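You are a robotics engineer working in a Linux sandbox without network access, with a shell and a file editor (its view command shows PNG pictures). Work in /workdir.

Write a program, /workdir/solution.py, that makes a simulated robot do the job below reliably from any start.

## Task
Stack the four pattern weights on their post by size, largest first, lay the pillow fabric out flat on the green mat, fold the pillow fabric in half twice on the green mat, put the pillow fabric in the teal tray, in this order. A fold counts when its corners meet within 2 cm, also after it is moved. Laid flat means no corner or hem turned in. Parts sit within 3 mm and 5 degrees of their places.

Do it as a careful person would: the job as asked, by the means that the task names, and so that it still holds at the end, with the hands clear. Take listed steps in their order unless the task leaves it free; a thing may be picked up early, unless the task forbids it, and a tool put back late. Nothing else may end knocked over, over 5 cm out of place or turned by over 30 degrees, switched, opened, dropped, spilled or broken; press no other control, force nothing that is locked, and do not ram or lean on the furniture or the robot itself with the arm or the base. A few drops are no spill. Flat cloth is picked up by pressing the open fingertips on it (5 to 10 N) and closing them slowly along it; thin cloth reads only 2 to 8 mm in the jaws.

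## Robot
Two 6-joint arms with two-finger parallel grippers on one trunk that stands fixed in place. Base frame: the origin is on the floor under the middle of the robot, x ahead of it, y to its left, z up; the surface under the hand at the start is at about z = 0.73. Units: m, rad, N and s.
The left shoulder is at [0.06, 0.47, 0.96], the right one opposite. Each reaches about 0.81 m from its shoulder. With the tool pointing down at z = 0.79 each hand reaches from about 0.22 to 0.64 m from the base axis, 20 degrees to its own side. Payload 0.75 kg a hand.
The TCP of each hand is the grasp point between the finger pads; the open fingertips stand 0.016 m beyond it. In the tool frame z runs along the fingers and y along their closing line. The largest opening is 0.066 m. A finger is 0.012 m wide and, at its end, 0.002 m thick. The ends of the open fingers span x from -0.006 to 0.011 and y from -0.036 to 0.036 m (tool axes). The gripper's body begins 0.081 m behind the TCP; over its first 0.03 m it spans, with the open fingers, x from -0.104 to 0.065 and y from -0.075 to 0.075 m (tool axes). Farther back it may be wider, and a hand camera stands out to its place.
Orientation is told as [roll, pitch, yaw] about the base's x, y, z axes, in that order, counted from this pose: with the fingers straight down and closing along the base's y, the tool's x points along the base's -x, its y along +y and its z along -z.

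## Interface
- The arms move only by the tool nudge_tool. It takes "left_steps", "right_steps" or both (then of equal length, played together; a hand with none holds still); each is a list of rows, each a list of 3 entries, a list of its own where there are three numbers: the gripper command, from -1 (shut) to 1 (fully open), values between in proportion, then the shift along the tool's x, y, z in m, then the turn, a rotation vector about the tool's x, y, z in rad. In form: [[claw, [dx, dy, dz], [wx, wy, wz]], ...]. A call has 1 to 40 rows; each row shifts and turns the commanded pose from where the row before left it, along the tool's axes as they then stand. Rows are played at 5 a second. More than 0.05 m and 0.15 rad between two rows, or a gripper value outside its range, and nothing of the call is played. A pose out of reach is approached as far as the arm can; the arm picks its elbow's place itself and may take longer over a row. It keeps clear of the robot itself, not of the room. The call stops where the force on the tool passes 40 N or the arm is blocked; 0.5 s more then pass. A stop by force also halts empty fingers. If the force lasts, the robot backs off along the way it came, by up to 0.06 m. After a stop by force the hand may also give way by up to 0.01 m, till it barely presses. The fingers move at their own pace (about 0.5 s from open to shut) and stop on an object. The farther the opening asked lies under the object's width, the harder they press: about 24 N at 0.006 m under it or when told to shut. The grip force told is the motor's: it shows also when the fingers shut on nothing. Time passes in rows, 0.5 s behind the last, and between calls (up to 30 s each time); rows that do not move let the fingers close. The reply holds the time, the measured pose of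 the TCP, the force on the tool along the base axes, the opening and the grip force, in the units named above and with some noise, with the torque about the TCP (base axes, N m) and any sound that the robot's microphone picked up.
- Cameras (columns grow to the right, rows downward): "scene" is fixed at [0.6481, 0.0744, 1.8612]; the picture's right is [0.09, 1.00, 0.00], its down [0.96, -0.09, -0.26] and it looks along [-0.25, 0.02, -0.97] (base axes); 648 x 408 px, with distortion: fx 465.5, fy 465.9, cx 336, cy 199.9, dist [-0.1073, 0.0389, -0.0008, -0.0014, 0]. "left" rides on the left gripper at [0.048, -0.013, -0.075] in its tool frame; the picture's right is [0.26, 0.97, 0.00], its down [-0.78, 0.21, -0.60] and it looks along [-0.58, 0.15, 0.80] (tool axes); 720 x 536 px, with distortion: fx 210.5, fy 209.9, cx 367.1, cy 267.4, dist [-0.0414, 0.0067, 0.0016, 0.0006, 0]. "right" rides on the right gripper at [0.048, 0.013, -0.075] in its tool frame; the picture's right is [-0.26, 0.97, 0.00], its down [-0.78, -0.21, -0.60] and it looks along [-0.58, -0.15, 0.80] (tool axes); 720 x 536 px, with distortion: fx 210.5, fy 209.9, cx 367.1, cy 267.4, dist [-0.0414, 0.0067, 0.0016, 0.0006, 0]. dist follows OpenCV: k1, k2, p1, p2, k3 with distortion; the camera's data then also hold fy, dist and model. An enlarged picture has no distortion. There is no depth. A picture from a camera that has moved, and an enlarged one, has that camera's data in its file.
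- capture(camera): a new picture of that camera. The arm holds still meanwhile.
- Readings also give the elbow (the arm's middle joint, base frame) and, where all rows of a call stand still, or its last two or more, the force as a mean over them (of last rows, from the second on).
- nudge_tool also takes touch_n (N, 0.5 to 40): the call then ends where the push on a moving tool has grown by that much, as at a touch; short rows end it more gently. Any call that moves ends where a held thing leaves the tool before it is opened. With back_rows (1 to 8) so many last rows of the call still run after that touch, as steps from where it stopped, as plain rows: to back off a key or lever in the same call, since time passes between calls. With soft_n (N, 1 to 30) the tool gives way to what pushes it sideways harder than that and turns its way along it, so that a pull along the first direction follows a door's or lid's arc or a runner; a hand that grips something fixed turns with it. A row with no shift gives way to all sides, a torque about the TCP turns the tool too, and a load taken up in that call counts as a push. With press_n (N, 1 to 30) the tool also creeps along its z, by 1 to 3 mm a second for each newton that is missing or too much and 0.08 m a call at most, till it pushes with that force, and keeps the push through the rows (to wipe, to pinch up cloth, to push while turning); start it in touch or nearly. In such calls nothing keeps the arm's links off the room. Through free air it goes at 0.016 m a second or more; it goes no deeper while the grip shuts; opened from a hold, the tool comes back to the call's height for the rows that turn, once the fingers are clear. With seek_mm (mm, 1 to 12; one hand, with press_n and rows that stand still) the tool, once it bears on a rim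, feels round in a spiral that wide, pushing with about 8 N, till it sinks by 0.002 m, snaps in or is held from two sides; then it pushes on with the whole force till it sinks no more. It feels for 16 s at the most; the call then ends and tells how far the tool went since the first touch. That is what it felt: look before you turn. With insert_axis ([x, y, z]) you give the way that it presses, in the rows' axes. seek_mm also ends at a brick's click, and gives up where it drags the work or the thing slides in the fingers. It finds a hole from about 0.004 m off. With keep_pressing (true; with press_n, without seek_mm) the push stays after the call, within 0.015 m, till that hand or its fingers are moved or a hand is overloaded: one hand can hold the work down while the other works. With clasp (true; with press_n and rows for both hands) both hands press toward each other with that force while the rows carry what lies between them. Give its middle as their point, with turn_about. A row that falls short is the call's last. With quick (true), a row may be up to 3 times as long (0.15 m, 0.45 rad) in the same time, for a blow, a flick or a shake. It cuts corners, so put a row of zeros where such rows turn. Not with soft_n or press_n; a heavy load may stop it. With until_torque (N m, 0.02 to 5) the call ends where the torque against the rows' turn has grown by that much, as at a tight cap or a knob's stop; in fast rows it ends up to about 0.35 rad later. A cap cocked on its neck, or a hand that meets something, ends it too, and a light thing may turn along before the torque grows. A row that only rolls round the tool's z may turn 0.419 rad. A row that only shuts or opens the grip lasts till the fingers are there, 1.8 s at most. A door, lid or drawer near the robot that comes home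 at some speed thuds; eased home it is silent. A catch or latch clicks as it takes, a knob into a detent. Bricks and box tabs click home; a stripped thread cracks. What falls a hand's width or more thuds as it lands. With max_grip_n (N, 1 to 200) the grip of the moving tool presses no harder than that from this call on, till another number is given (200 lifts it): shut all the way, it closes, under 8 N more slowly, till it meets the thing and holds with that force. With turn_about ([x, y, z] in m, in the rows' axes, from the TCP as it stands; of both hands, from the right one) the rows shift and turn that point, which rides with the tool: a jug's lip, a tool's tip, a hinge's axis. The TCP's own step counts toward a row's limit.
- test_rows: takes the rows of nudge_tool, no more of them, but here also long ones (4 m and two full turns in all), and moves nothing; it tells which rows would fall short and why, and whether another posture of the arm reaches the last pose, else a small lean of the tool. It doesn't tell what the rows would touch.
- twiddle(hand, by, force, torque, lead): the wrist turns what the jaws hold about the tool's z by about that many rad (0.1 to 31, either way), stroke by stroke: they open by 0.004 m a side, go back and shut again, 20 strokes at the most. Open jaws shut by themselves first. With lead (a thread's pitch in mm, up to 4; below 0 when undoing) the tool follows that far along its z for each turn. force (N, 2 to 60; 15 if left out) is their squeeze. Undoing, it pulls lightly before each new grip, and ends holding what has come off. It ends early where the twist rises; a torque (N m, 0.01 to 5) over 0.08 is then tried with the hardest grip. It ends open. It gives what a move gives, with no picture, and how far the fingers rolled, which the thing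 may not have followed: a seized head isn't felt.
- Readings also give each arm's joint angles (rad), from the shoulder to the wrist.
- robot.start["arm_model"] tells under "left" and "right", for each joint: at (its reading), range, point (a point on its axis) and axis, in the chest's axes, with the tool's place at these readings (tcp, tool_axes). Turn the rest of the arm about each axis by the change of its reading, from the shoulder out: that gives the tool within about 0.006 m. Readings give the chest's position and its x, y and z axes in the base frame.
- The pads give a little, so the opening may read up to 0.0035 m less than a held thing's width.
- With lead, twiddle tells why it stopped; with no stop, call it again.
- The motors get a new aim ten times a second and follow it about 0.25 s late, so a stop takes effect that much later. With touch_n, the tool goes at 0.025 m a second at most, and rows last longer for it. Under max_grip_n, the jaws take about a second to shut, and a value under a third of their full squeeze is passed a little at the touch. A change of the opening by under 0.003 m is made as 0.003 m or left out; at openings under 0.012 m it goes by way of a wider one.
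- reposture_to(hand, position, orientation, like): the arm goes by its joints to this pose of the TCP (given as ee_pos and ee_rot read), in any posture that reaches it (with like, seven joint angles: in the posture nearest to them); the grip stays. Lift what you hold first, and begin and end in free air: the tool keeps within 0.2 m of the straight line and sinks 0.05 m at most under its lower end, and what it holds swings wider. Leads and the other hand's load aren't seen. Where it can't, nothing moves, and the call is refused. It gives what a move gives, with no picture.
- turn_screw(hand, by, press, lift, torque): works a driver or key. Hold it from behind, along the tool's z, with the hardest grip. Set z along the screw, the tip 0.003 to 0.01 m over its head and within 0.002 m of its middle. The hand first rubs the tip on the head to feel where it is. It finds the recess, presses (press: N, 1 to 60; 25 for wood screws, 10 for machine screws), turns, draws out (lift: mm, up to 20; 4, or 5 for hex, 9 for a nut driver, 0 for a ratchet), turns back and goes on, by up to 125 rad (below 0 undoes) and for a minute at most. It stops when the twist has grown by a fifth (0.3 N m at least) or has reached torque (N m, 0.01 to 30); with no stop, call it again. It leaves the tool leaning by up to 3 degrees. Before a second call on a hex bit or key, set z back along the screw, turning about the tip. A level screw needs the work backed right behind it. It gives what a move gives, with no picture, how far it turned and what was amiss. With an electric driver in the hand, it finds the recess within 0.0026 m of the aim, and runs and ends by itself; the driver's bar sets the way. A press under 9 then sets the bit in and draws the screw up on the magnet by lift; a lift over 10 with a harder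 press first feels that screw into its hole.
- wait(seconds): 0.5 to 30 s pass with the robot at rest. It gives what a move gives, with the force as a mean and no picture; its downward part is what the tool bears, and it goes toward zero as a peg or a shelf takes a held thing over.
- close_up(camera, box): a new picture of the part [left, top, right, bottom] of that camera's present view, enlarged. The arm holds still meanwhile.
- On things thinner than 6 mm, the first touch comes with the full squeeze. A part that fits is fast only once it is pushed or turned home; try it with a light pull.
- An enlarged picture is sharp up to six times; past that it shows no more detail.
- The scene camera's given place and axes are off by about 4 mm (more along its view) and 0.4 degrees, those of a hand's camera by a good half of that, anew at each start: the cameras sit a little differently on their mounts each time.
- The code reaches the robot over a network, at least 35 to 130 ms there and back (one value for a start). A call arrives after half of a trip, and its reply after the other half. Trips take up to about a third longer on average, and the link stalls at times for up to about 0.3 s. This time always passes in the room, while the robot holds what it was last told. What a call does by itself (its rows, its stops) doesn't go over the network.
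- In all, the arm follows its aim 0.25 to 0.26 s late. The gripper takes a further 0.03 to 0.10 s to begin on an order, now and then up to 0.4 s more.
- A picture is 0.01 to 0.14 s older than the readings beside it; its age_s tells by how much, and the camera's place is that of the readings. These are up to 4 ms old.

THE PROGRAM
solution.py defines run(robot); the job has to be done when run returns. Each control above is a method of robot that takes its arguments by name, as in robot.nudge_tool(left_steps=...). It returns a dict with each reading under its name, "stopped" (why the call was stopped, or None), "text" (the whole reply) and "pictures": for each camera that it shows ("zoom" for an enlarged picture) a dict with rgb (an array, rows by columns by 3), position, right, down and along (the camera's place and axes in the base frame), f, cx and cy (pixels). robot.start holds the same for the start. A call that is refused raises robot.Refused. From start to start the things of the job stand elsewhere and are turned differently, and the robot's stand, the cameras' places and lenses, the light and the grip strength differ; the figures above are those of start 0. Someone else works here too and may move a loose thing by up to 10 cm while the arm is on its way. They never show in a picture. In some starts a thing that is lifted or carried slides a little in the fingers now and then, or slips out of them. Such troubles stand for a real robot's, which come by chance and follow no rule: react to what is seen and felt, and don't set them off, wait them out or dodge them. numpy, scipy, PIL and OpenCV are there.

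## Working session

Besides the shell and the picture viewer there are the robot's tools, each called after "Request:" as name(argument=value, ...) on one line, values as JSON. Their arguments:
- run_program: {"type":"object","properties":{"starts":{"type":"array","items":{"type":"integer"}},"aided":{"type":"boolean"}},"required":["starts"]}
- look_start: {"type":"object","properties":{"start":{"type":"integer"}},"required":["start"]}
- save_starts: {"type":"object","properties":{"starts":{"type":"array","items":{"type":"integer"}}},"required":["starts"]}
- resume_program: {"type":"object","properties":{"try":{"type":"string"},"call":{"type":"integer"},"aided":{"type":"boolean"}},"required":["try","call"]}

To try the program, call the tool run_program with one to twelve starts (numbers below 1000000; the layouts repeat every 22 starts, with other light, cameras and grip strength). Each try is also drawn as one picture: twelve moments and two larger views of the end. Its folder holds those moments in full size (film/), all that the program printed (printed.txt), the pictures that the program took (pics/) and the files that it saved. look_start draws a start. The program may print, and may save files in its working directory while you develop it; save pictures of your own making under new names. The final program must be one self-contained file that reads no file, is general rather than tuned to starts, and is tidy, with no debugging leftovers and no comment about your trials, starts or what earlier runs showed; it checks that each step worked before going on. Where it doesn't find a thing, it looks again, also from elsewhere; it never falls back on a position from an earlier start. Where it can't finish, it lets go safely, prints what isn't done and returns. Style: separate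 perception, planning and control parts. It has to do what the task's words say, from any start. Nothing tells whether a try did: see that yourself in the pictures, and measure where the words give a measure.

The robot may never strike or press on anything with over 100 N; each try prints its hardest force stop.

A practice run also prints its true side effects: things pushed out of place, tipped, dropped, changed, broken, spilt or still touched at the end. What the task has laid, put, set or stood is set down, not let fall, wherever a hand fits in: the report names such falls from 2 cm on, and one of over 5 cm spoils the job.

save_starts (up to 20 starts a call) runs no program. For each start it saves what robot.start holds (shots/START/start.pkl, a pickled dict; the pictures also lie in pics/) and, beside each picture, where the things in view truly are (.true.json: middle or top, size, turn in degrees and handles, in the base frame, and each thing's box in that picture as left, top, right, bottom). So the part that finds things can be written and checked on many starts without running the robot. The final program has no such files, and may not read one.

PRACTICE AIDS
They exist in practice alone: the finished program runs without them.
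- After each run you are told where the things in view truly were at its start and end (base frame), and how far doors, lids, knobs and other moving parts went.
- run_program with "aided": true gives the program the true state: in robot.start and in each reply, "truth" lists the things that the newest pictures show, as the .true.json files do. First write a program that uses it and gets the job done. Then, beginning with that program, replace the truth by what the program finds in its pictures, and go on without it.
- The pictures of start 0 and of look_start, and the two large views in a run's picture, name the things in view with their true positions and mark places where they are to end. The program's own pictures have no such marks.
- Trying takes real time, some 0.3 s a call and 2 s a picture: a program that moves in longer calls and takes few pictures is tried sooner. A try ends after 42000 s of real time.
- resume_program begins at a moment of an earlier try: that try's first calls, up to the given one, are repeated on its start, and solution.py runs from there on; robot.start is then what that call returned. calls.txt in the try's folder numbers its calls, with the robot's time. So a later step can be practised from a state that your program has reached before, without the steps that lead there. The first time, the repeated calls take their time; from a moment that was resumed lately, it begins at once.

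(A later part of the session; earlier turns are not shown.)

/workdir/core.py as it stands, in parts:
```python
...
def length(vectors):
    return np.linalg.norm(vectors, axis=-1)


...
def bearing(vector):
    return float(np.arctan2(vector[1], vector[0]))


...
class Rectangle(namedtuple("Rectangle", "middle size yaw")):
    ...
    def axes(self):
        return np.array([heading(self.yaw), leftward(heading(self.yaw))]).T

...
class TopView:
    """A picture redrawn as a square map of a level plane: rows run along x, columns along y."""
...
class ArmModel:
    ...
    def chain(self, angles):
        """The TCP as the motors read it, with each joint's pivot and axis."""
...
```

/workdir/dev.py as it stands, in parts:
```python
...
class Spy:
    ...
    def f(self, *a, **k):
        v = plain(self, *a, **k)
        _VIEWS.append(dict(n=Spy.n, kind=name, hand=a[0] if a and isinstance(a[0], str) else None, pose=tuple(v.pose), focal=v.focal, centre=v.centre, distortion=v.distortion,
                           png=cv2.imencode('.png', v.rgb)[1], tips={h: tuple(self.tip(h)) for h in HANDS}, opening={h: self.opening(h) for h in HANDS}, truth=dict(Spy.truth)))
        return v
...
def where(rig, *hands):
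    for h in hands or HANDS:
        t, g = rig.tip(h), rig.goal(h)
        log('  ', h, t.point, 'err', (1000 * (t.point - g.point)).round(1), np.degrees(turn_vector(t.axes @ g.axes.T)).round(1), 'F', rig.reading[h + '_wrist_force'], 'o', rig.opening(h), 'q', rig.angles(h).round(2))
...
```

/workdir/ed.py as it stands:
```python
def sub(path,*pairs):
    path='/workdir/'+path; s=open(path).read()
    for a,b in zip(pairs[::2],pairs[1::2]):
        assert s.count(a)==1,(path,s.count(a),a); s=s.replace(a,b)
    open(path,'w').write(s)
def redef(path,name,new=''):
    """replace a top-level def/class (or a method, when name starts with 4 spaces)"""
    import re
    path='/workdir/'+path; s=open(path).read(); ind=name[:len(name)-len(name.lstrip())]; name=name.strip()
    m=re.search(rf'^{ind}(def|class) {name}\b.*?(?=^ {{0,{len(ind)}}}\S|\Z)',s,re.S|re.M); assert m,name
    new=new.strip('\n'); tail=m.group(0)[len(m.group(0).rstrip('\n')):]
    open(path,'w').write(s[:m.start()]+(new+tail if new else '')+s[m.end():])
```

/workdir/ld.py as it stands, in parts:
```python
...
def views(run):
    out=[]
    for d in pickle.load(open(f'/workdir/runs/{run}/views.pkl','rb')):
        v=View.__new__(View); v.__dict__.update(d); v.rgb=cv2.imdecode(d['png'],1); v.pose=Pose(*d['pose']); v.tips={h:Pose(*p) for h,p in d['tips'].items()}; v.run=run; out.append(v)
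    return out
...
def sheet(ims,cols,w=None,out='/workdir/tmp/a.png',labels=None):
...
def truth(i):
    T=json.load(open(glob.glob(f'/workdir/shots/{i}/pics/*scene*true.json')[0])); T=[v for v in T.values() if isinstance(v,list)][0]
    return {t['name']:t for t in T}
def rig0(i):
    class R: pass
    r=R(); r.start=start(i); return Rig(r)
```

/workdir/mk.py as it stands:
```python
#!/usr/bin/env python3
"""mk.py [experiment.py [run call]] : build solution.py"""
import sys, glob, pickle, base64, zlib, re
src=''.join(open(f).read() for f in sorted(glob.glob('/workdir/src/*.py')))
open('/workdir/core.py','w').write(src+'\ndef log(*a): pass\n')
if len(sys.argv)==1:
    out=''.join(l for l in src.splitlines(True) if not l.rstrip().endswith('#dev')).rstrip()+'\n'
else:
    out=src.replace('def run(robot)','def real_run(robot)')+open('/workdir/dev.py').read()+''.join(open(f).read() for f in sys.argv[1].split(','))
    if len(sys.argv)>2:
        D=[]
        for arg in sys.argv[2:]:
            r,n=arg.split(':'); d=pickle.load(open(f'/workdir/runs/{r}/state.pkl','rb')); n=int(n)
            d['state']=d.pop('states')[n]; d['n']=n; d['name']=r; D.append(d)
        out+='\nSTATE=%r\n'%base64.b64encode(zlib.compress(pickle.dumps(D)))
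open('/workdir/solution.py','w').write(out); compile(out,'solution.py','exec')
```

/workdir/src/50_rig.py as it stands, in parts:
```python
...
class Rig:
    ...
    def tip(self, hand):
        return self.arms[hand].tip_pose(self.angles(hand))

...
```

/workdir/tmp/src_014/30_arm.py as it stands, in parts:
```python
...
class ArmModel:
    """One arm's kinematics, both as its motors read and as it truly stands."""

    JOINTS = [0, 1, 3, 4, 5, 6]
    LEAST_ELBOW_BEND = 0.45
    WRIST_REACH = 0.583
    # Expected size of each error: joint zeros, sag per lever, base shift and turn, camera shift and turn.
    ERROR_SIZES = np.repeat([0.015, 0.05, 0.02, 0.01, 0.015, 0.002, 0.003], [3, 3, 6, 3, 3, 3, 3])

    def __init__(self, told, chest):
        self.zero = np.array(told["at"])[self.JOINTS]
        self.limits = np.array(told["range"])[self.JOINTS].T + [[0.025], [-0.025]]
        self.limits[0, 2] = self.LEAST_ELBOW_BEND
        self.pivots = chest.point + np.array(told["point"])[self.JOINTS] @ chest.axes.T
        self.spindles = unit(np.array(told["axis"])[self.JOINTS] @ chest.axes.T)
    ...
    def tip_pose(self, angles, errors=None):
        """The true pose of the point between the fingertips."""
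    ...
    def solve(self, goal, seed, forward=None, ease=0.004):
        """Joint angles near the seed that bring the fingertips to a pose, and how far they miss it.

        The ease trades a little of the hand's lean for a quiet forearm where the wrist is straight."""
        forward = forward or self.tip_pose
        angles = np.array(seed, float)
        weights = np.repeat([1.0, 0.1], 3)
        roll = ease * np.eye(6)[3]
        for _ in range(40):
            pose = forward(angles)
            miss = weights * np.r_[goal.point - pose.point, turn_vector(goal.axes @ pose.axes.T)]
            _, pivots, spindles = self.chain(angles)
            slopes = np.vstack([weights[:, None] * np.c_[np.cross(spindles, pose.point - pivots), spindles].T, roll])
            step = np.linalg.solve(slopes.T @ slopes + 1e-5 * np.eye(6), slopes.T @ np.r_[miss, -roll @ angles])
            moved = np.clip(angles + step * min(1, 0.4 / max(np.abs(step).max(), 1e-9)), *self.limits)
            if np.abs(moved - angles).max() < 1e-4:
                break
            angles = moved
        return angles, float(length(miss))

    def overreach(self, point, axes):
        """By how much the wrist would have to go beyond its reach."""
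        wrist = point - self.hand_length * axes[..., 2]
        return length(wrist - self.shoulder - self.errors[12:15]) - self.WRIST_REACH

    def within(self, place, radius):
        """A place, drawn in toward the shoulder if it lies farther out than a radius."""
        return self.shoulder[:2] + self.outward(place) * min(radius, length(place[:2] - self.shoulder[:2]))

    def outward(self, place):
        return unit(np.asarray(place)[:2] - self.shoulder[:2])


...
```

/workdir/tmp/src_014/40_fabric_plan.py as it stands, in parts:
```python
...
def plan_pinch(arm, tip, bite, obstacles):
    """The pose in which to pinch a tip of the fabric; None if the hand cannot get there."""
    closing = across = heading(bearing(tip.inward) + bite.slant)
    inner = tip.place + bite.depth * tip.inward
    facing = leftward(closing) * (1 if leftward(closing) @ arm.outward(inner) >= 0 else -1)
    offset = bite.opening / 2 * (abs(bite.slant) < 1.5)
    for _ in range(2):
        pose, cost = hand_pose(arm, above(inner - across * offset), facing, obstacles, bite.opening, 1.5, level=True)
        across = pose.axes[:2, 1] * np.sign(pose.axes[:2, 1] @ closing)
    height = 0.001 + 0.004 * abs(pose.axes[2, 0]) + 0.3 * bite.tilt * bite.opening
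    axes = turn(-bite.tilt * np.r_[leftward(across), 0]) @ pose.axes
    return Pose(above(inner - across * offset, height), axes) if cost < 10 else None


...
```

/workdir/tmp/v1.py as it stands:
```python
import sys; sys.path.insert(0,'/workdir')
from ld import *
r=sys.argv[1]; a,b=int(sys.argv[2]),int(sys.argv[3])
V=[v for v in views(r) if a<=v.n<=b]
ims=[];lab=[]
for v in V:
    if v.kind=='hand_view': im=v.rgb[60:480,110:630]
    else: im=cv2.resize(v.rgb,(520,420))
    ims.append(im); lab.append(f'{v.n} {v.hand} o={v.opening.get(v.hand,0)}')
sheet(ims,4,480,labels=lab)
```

View /workdir/tmp/a.png

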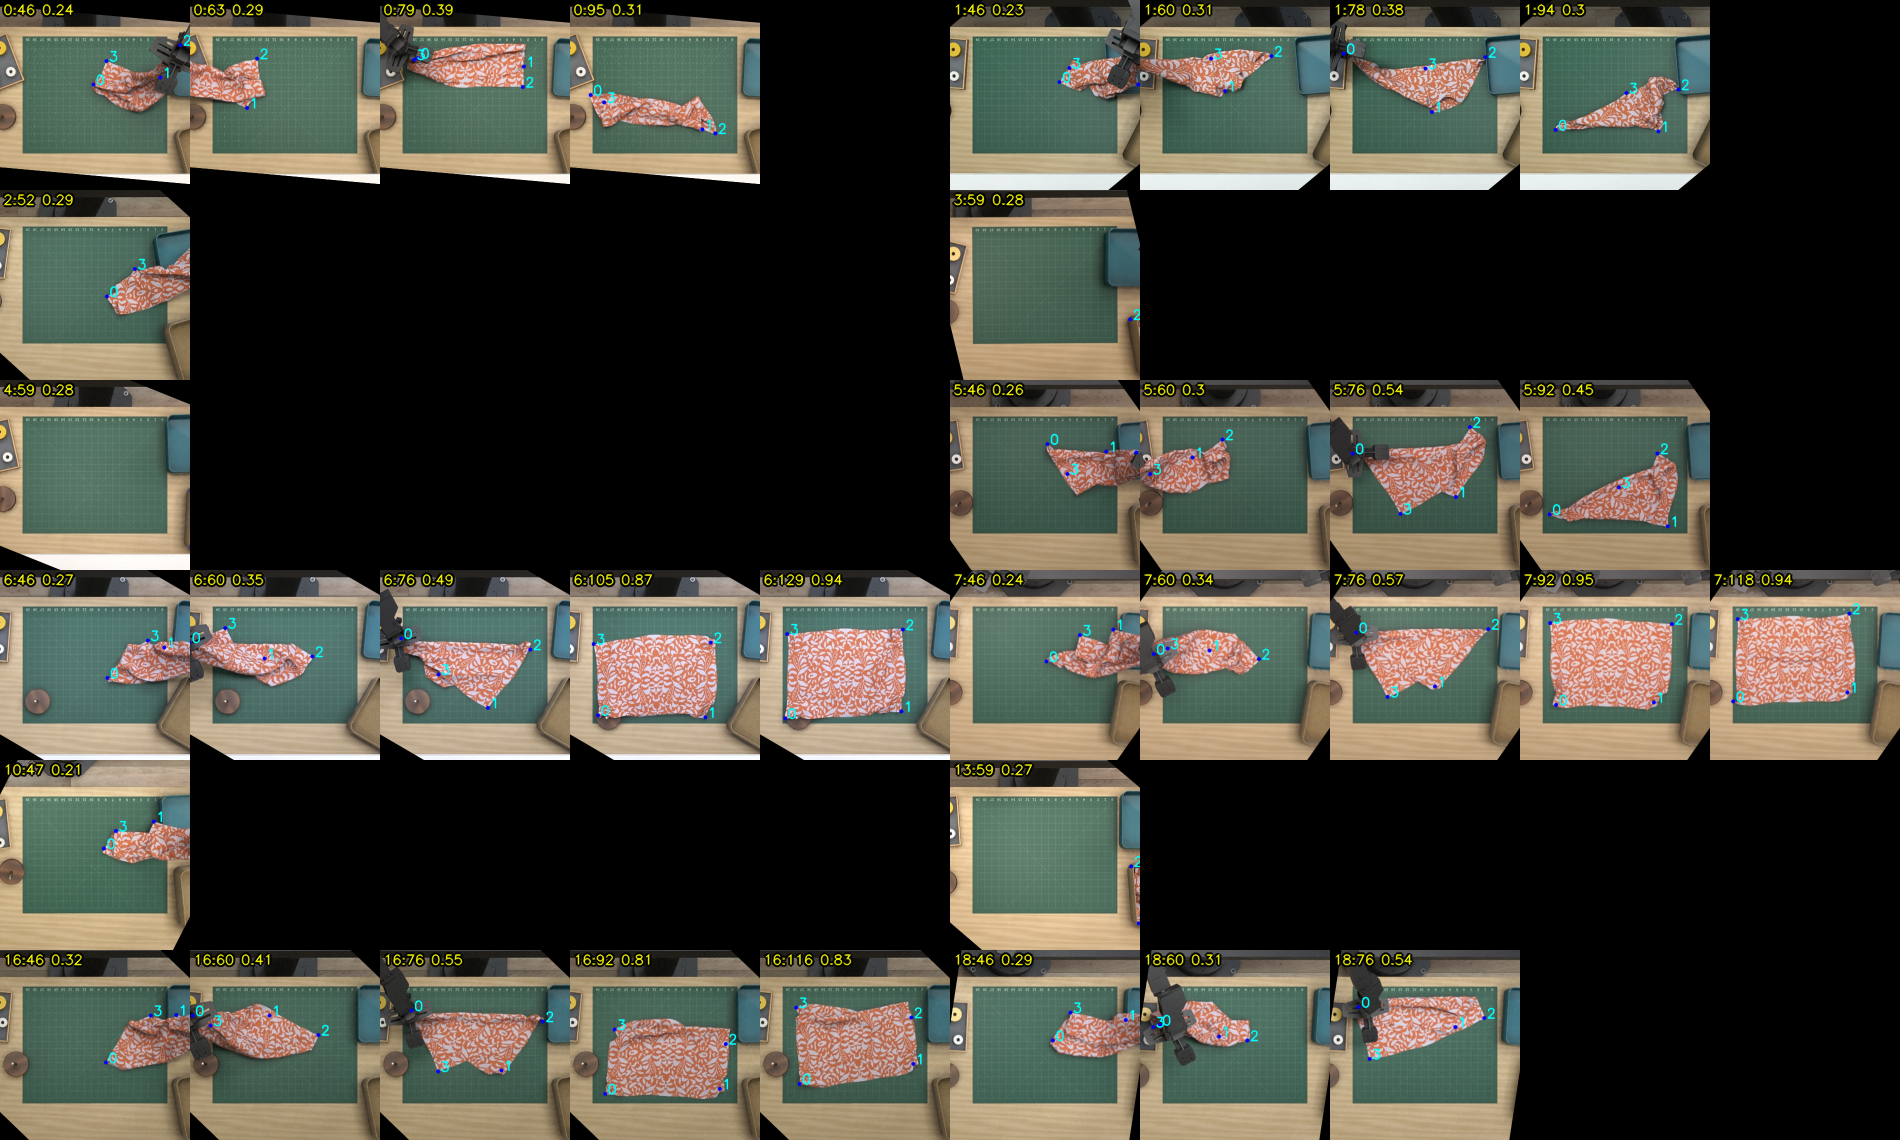

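```bash
cd /workdir; grep -h -E "BITE|NOTE|PINCHED|right \[" runs/017_start10/log.txt | sed -n 3,14p | cut -c1-170; python tmp/v1.py 017_start10 49 80
```

```text
[9 9s 8r] lag right [ 7.9955  2.3939  1.5448 -3.705  -0.6728  5.474 ] [ 3. 10.  8.  2. -3.  4.] [ 0.8576  0.5728  1.6276 -0.0075  0.9988  0.6918]
[12 12s 11r] lag right [-0.8542  4.4173  0.1553  5.7479  1.23   -5.6104] [-3. 10. -8. -2. -3.  4.] [ 0.7115  0.6258  1.6073 -0.0059  0.6632  1.2886]
[15 14s 14r] lag right [-2.9526  6.138  -2.7927 -0.4002  6.2416  4.4225] [-3.      7.2194 -8.      2.     -3.     -4.    ] [0.5721 0.6161 1.5222 0.001  0.4576 0.5807]
[18 17s 17r] lag right [-3.0582 10.5305 -4.0616  1.4943  3.1497  1.53  ] [-3. 10. -8. -2.  3. -4.] [ 0.419   0.6992  1.1458 -0.0159  1.1006 -0.296 ]
[21 20s 21r] lag right [-1.908   9.1499  4.4871  0.0516 -5.1301  0.9319] [ -3. -10.   8.  -2.   3.  -4.] [ 0.2956  0.4805  1.4734 -0.0147  1.2415 -1.0908]
[24 22s 24r] lag right [ 2.5127 -1.1673  4.3804 -1.4376  0.4637  4.2473] [  3. -10.   8.  -2.  -3.   4.] [ 0.4158  0.114   2.0759 -0.0177  1.0038 -0.9902]
[27 24s 28r] lag right [ 2.1071 -3.0386  7.1773  6.5067  7.7571 -6.6407] [ 3. 10.  8. -2. -3.  4.] [ 0.7784  0.176   2.1561 -0.0103  0.5619 -0.4089]
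[30 27s 31r] lag right [  0.2191   6.7207  -4.5325 -12.2372   3.127   15.4695] [-3. 10. -8.  2. -3. -4.] [ 0.6837  0.5018  1.9087 -0.0097  0.2846 -0.9036]
[33 30s 35r] lag right [ 0.6263  9.0438 -0.7328  1.4702  0.6693  1.7604] [  3. -10.  -8.   2.   3.   4.] [ 0.7927  0.3339  1.719  -0.0126  1.0423 -0.0086]
[41 42s 60r] NOTE o3.1 F5.5 t2
[43 43s 67r] PINCHED left 0.0025
[49 58s 122r] BITE right (0.03, 0.048, 0, 1.5707963267948966) Tip(place=array([0.5152, 0.0541]), inward=array([-0.3057,  0.9521]), angle=1.5958220971013355) Tip(place=arr
```

View /workdir/tmp/a.png

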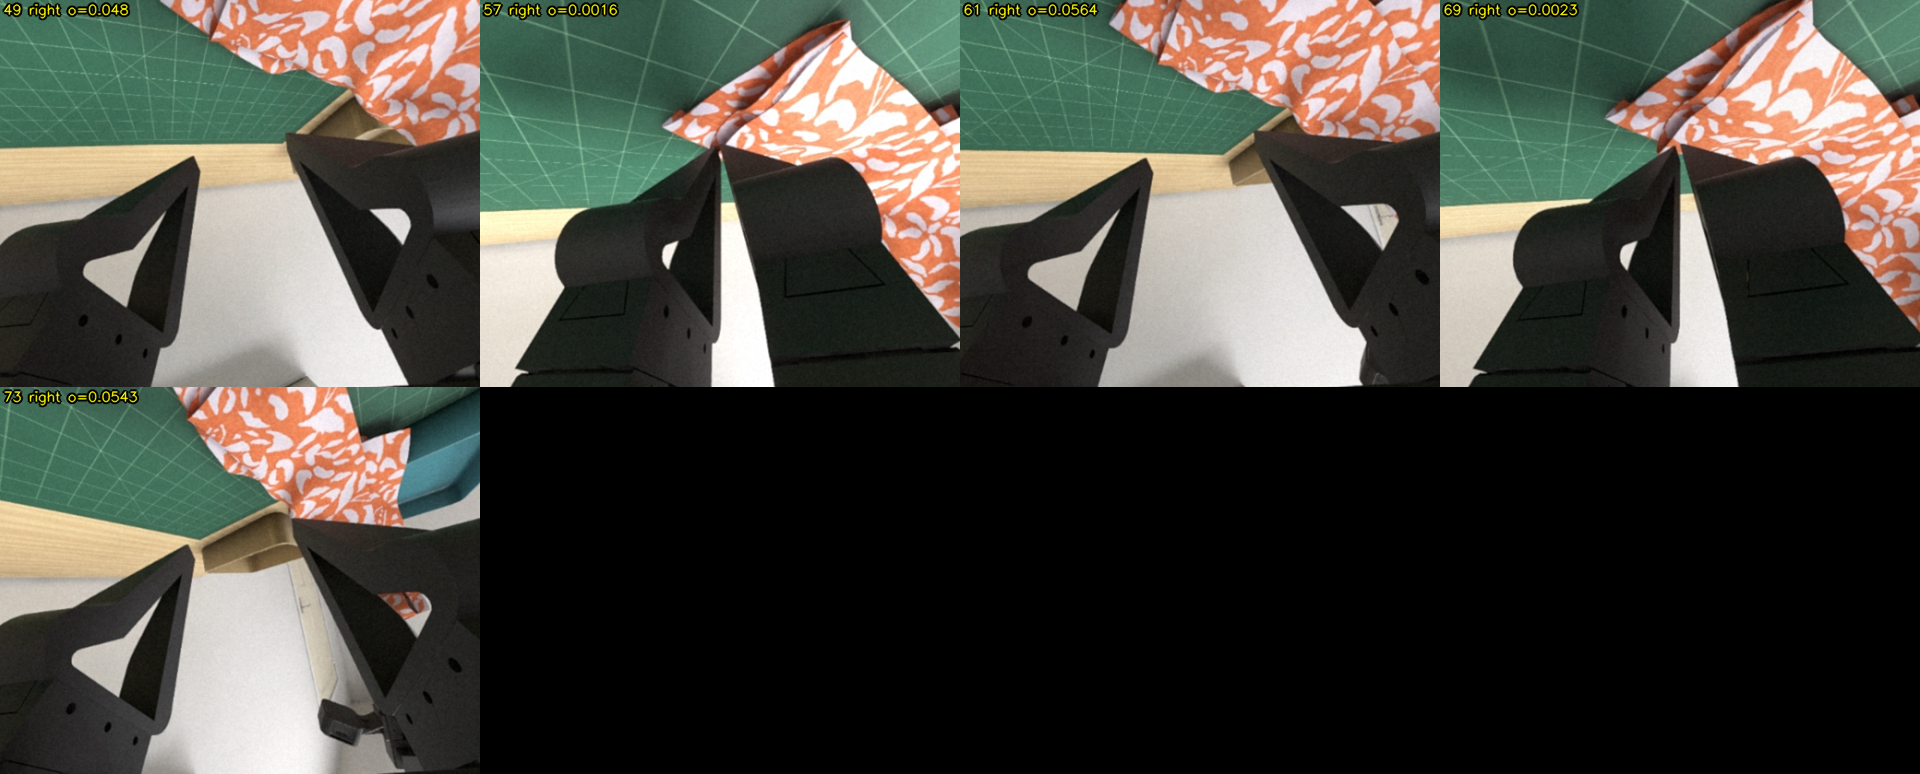

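```bash
cd /workdir; sed -n '/^\[49 /,/^\[70 /p' runs/017_start10/log.txt | cut -c1-200 | head -8;  sed -n '/^\[54 /,/^\[70 /p' runs/017_start2/log.txt | cut -c1-200 | head -8; grep -h "BITE left" -A6 runs/016_start1/log.txt | tail -n 7| cut -c1-200
```

```text
[49 58s 122r] BITE right (0.03, 0.048, 0, 1.5707963267948966) Tip(place=array([0.5152, 0.0541]), inward=array([-0.3057,  0.9521]), angle=1.5958220971013355) Tip(place=array([0.5178, 0.0536]), inward=a
[51 60s 129r]    right [0.511  0.083  0.7404] err [-0.5 -2.9 -7.1] [-0.8  0.7 -0.4] F [-6.7, -8.5, 3.0] o 0.048 q [ 0.92  1.21  0.72 -0.24  0.56  0.34]
[52 61s 132r]    right [0.5114 0.0856 0.7423] err [-0.8 -1.2 -6.6] [-0.5  0.3  0. ] F [-3.4, -3.9, 1.5] o 0.048 q [ 0.92  1.21  0.72 -0.24  0.54  0.33]
[53 62s 135r]    right [0.5118 0.0856 0.7432] err [-1.1 -2.2 -7.4] [-0.9  0.4  0. ] F [-6.0, -8.4, 2.3] o 0.048 q [ 0.92  1.21  0.72 -0.24  0.55  0.33]
[54 63s 138r]    right [0.512  0.0871 0.7442] err [-1.6 -1.6 -7.8] [-0.6  0.5  0.1] F [-0.8, -0.6, 1.0] o 0.048 q [ 0.92  1.21  0.72 -0.24  0.54  0.33]
[55 64s 141r] NOTE o1.6 F0.1 t1
[57 65s 145r] PINCHED right 0.0016
[57 65s 145r] NOTE miss
[54 62s 128r] BITE right (0.028, 0.046, 0.0, 0.0) Tip(place=array([0.513 , 0.0222]), inward=array([0.1418, 0.9899]), angle=1.8238450994576252) Tip(place=array([0.5128, 0.0227]), inward=array([0.1418, 
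[55 63s 134r]    >> nudge_tool ['stops so far: 1, the hardest at 40 N']
[56 64s 138r]    >> nudge_tool ['stops so far: 1, the hardest at 40 N']
[56 64s 138r]    right [0.5199 0.0526 0.7364] err [ 1.5  0.7 -1.9] [-0.2  0.4 -0.3] F [-6.5, -6.5, 5.7] o 0.0459 q [ 0.75  1.22  0.7   0.51  0.71 -0.75]
[57 65s 142r]    >> nudge_tool ['stops so far: 1, the hardest at 40 N']
[57 65s 142r]    right [0.5214 0.054  0.7363] err [ 2.5  1.7 -2.6] [-0.1  0.2 -0.3] F [-8.7, -7.5, 5.2] o 0.0459 q [ 0.75  1.22  0.68  0.51  0.71 -0.75]
[58 66s 146r]    >> nudge_tool ['stops so far: 1, the hardest at 40 N']
[58 66s 146r]    right [0.5211 0.0554 0.7378] err [ 1.7  2.6 -2. ] [ 0.1 -0.   0.4] F [-4.9, -3.2, 4.0] o 0.0459 q [ 0.75  1.22  0.68  0.52  0.71 -0.77]
[115 135s 351r] BITE left (0.045, 0.06, 0.0, 0.0) Tip(place=array([0.6322, 0.0175]), inward=array([-0.9786, -0.206 ]), angle=1.8260091535912384) Tip(place=array([0.6274, 0.0167]), inward=array([-0.978
[117 137s 358r]    left [0.5859 0.0089 0.7355] err [ 0.7  3.5 -4.3] [0.3 0.3 0.4] F [-7.0, 7.0, 3.4] o 0.0598 q [ 0.84  1.2   0.73 -0.56  0.71  0.94]
[118 138s 360r]    left [0.5868 0.0077 0.7351] err [ 1.   3.  -5.8] [0.4 0.3 0.3] F [-6.5, 7.4, 3.5] o 0.0598 q [ 0.84  1.21  0.72 -0.56  0.71  0.94]
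[119 139s 363r]    left [0.5884 0.0061 0.736 ] err [ 1.9  2.2 -6. ] [ 0.2 -0.1  0. ] F [4.9, -4.8, 1.7] o 0.0598 q [ 0.84  1.21  0.72 -0.57  0.7   0.94]
[120 140s 367r]    left [0.5881 0.0055 0.7369] err [ 0.7  2.5 -6.5] [0.2 0.4 0.3] F [-6.8, 9.5, 2.4] o 0.0598 q [ 0.84  1.21  0.71 -0.56  0.7   0.94]
[122 142s 374r]    left [0.5893 0.0052 0.7382] err [ 1.9  2.2 -5.2] [0.1 0.1 0.4] F [-4.6, 4.0, 2.0] o 0.0 q [ 0.84  1.21  0.71 -0.57  0.7   0.95]
[123 143s 376r] PINCHED left 0.0
```

```bash
cd /workdir; python - <<'E'
from ld import *
for i in (0,7):
  rig=rig0(i); a=rig.arms['right']
  print(a.limits, a.shoulder, a.hand_length)
for q3 in (0.45,0.7,1.0,1.3,1.6):
    p,piv,sp=a.chain(np.array([0,a.limits[1,1],q3,0,0.5,0])); print(q3,(piv[2]-a.shoulder).round(3),(piv[4]-a.shoulder).round(3),length(piv[4]-piv[2]),length(piv[4]-a.shoulder))
print(a.pivots[0])
E
```

```text
[[-3.0293 -1.7901  0.45   -3.0293 -1.8076 -3.0293]
 [ 3.0293  1.1967  3.0817  3.0293  2.1741  3.0293]] [ 0.0598 -0.47    0.9599] 0.2152292917926662
[[-3.0293 -1.7901  0.45   -3.0293 -1.8076 -3.0293]
 [ 3.0293  1.1967  3.0817  3.0293  2.1741  3.0293]] [ 0.0598 -0.4702  0.9599] 0.21522325853540442
0.45 [0.301 0.    0.054] [ 0.6   -0.     0.031] 0.30004123050149983 0.6009983328930378
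0.7 [0.301 0.    0.054] [ 0.585 -0.    -0.042] 0.3000412305014997 0.5867333155801061
1.0 [0.301 0.    0.054] [ 0.544 -0.    -0.122] 0.30004123050149983 0.5575606494707139
1.3 [0.301 0.    0.054] [ 0.481 -0.    -0.186] 0.3000412305014998 0.5158679916792169
1.6 [0.301 0.    0.054] [ 0.402 -0.    -0.228] 0.3000412305014998 0.46259210375138354
[ 0.0598 -0.4702  0.9119]
```

```bash
cd /workdir; python - <<'E'
from ed import *
sub('src/30_arm.py','    WRIST_REACH = 0.583\n','',
'''            step = np.linalg.solve(slopes.T @ slopes + 1e-5 * np.eye(6), slopes.T @ np.r_[miss, -roll @ angles])
''','''            for _ in range(2):
                step = np.linalg.solve(slopes.T @ slopes + 1e-5 * np.eye(6), slopes.T @ np.r_[miss, -roll @ angles])
                slopes[:, np.where(step > 0, angles >= self.limits[1], angles <= self.limits[0])] = 0
''')
redef('src/30_arm.py','    overreach','''
    def overreach(self, point, axes):
        """By how much the wrist would have to go beyond its reach."""
        lowest = self.limits[1, 1] - 0.025
        stretched = [(lowest, bend) for bend in np.linspace(1.7, 0.7, 6)] + [(lowest - k / 6, 0.7) for k in range(1, 8)]
        tips = [self.tip_pose(np.array([bearing(self.outward(point)), lift, bend, 0, 0.5, 0])) for lift, bend in stretched]
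        farthest = np.array([tip.point - self.hand_length * tip.axes[:, 2] for tip in tips]) - self.shoulder
        wrist = point - self.hand_length * axes[..., 2] - self.shoulder
        return length(wrist[..., :2]) - np.interp(wrist[..., 2], farthest[:, 2], length(farthest[:, :2]))
''')
E
./mk.py; python - <<'E'
import sys; sys.path.insert(0,'/workdir')
from ld import *
ims=[];lab=[]
for r,n in [('016_start1',87),('016_start5',87),('016_start6',87),('016_start16',87),('016_start18',87),('016_start4',87),('017_start5',76),('017_start7',76),('017_start16',76),('014_start1',62),('014_start3',62),('014_start5',62)]:
    v=[v for v in views(r) if v.n==n][0]; f=v.truth['pillow fabric']
    t=TopView(v,np.array(f['centre'][:2])+[0.03,0],0.27,0.001); ims.append(t.rgb[110:-110]); lab.append(r)
sheet(ims,3,640,labels=lab)
E
```

```text
(no output)
```

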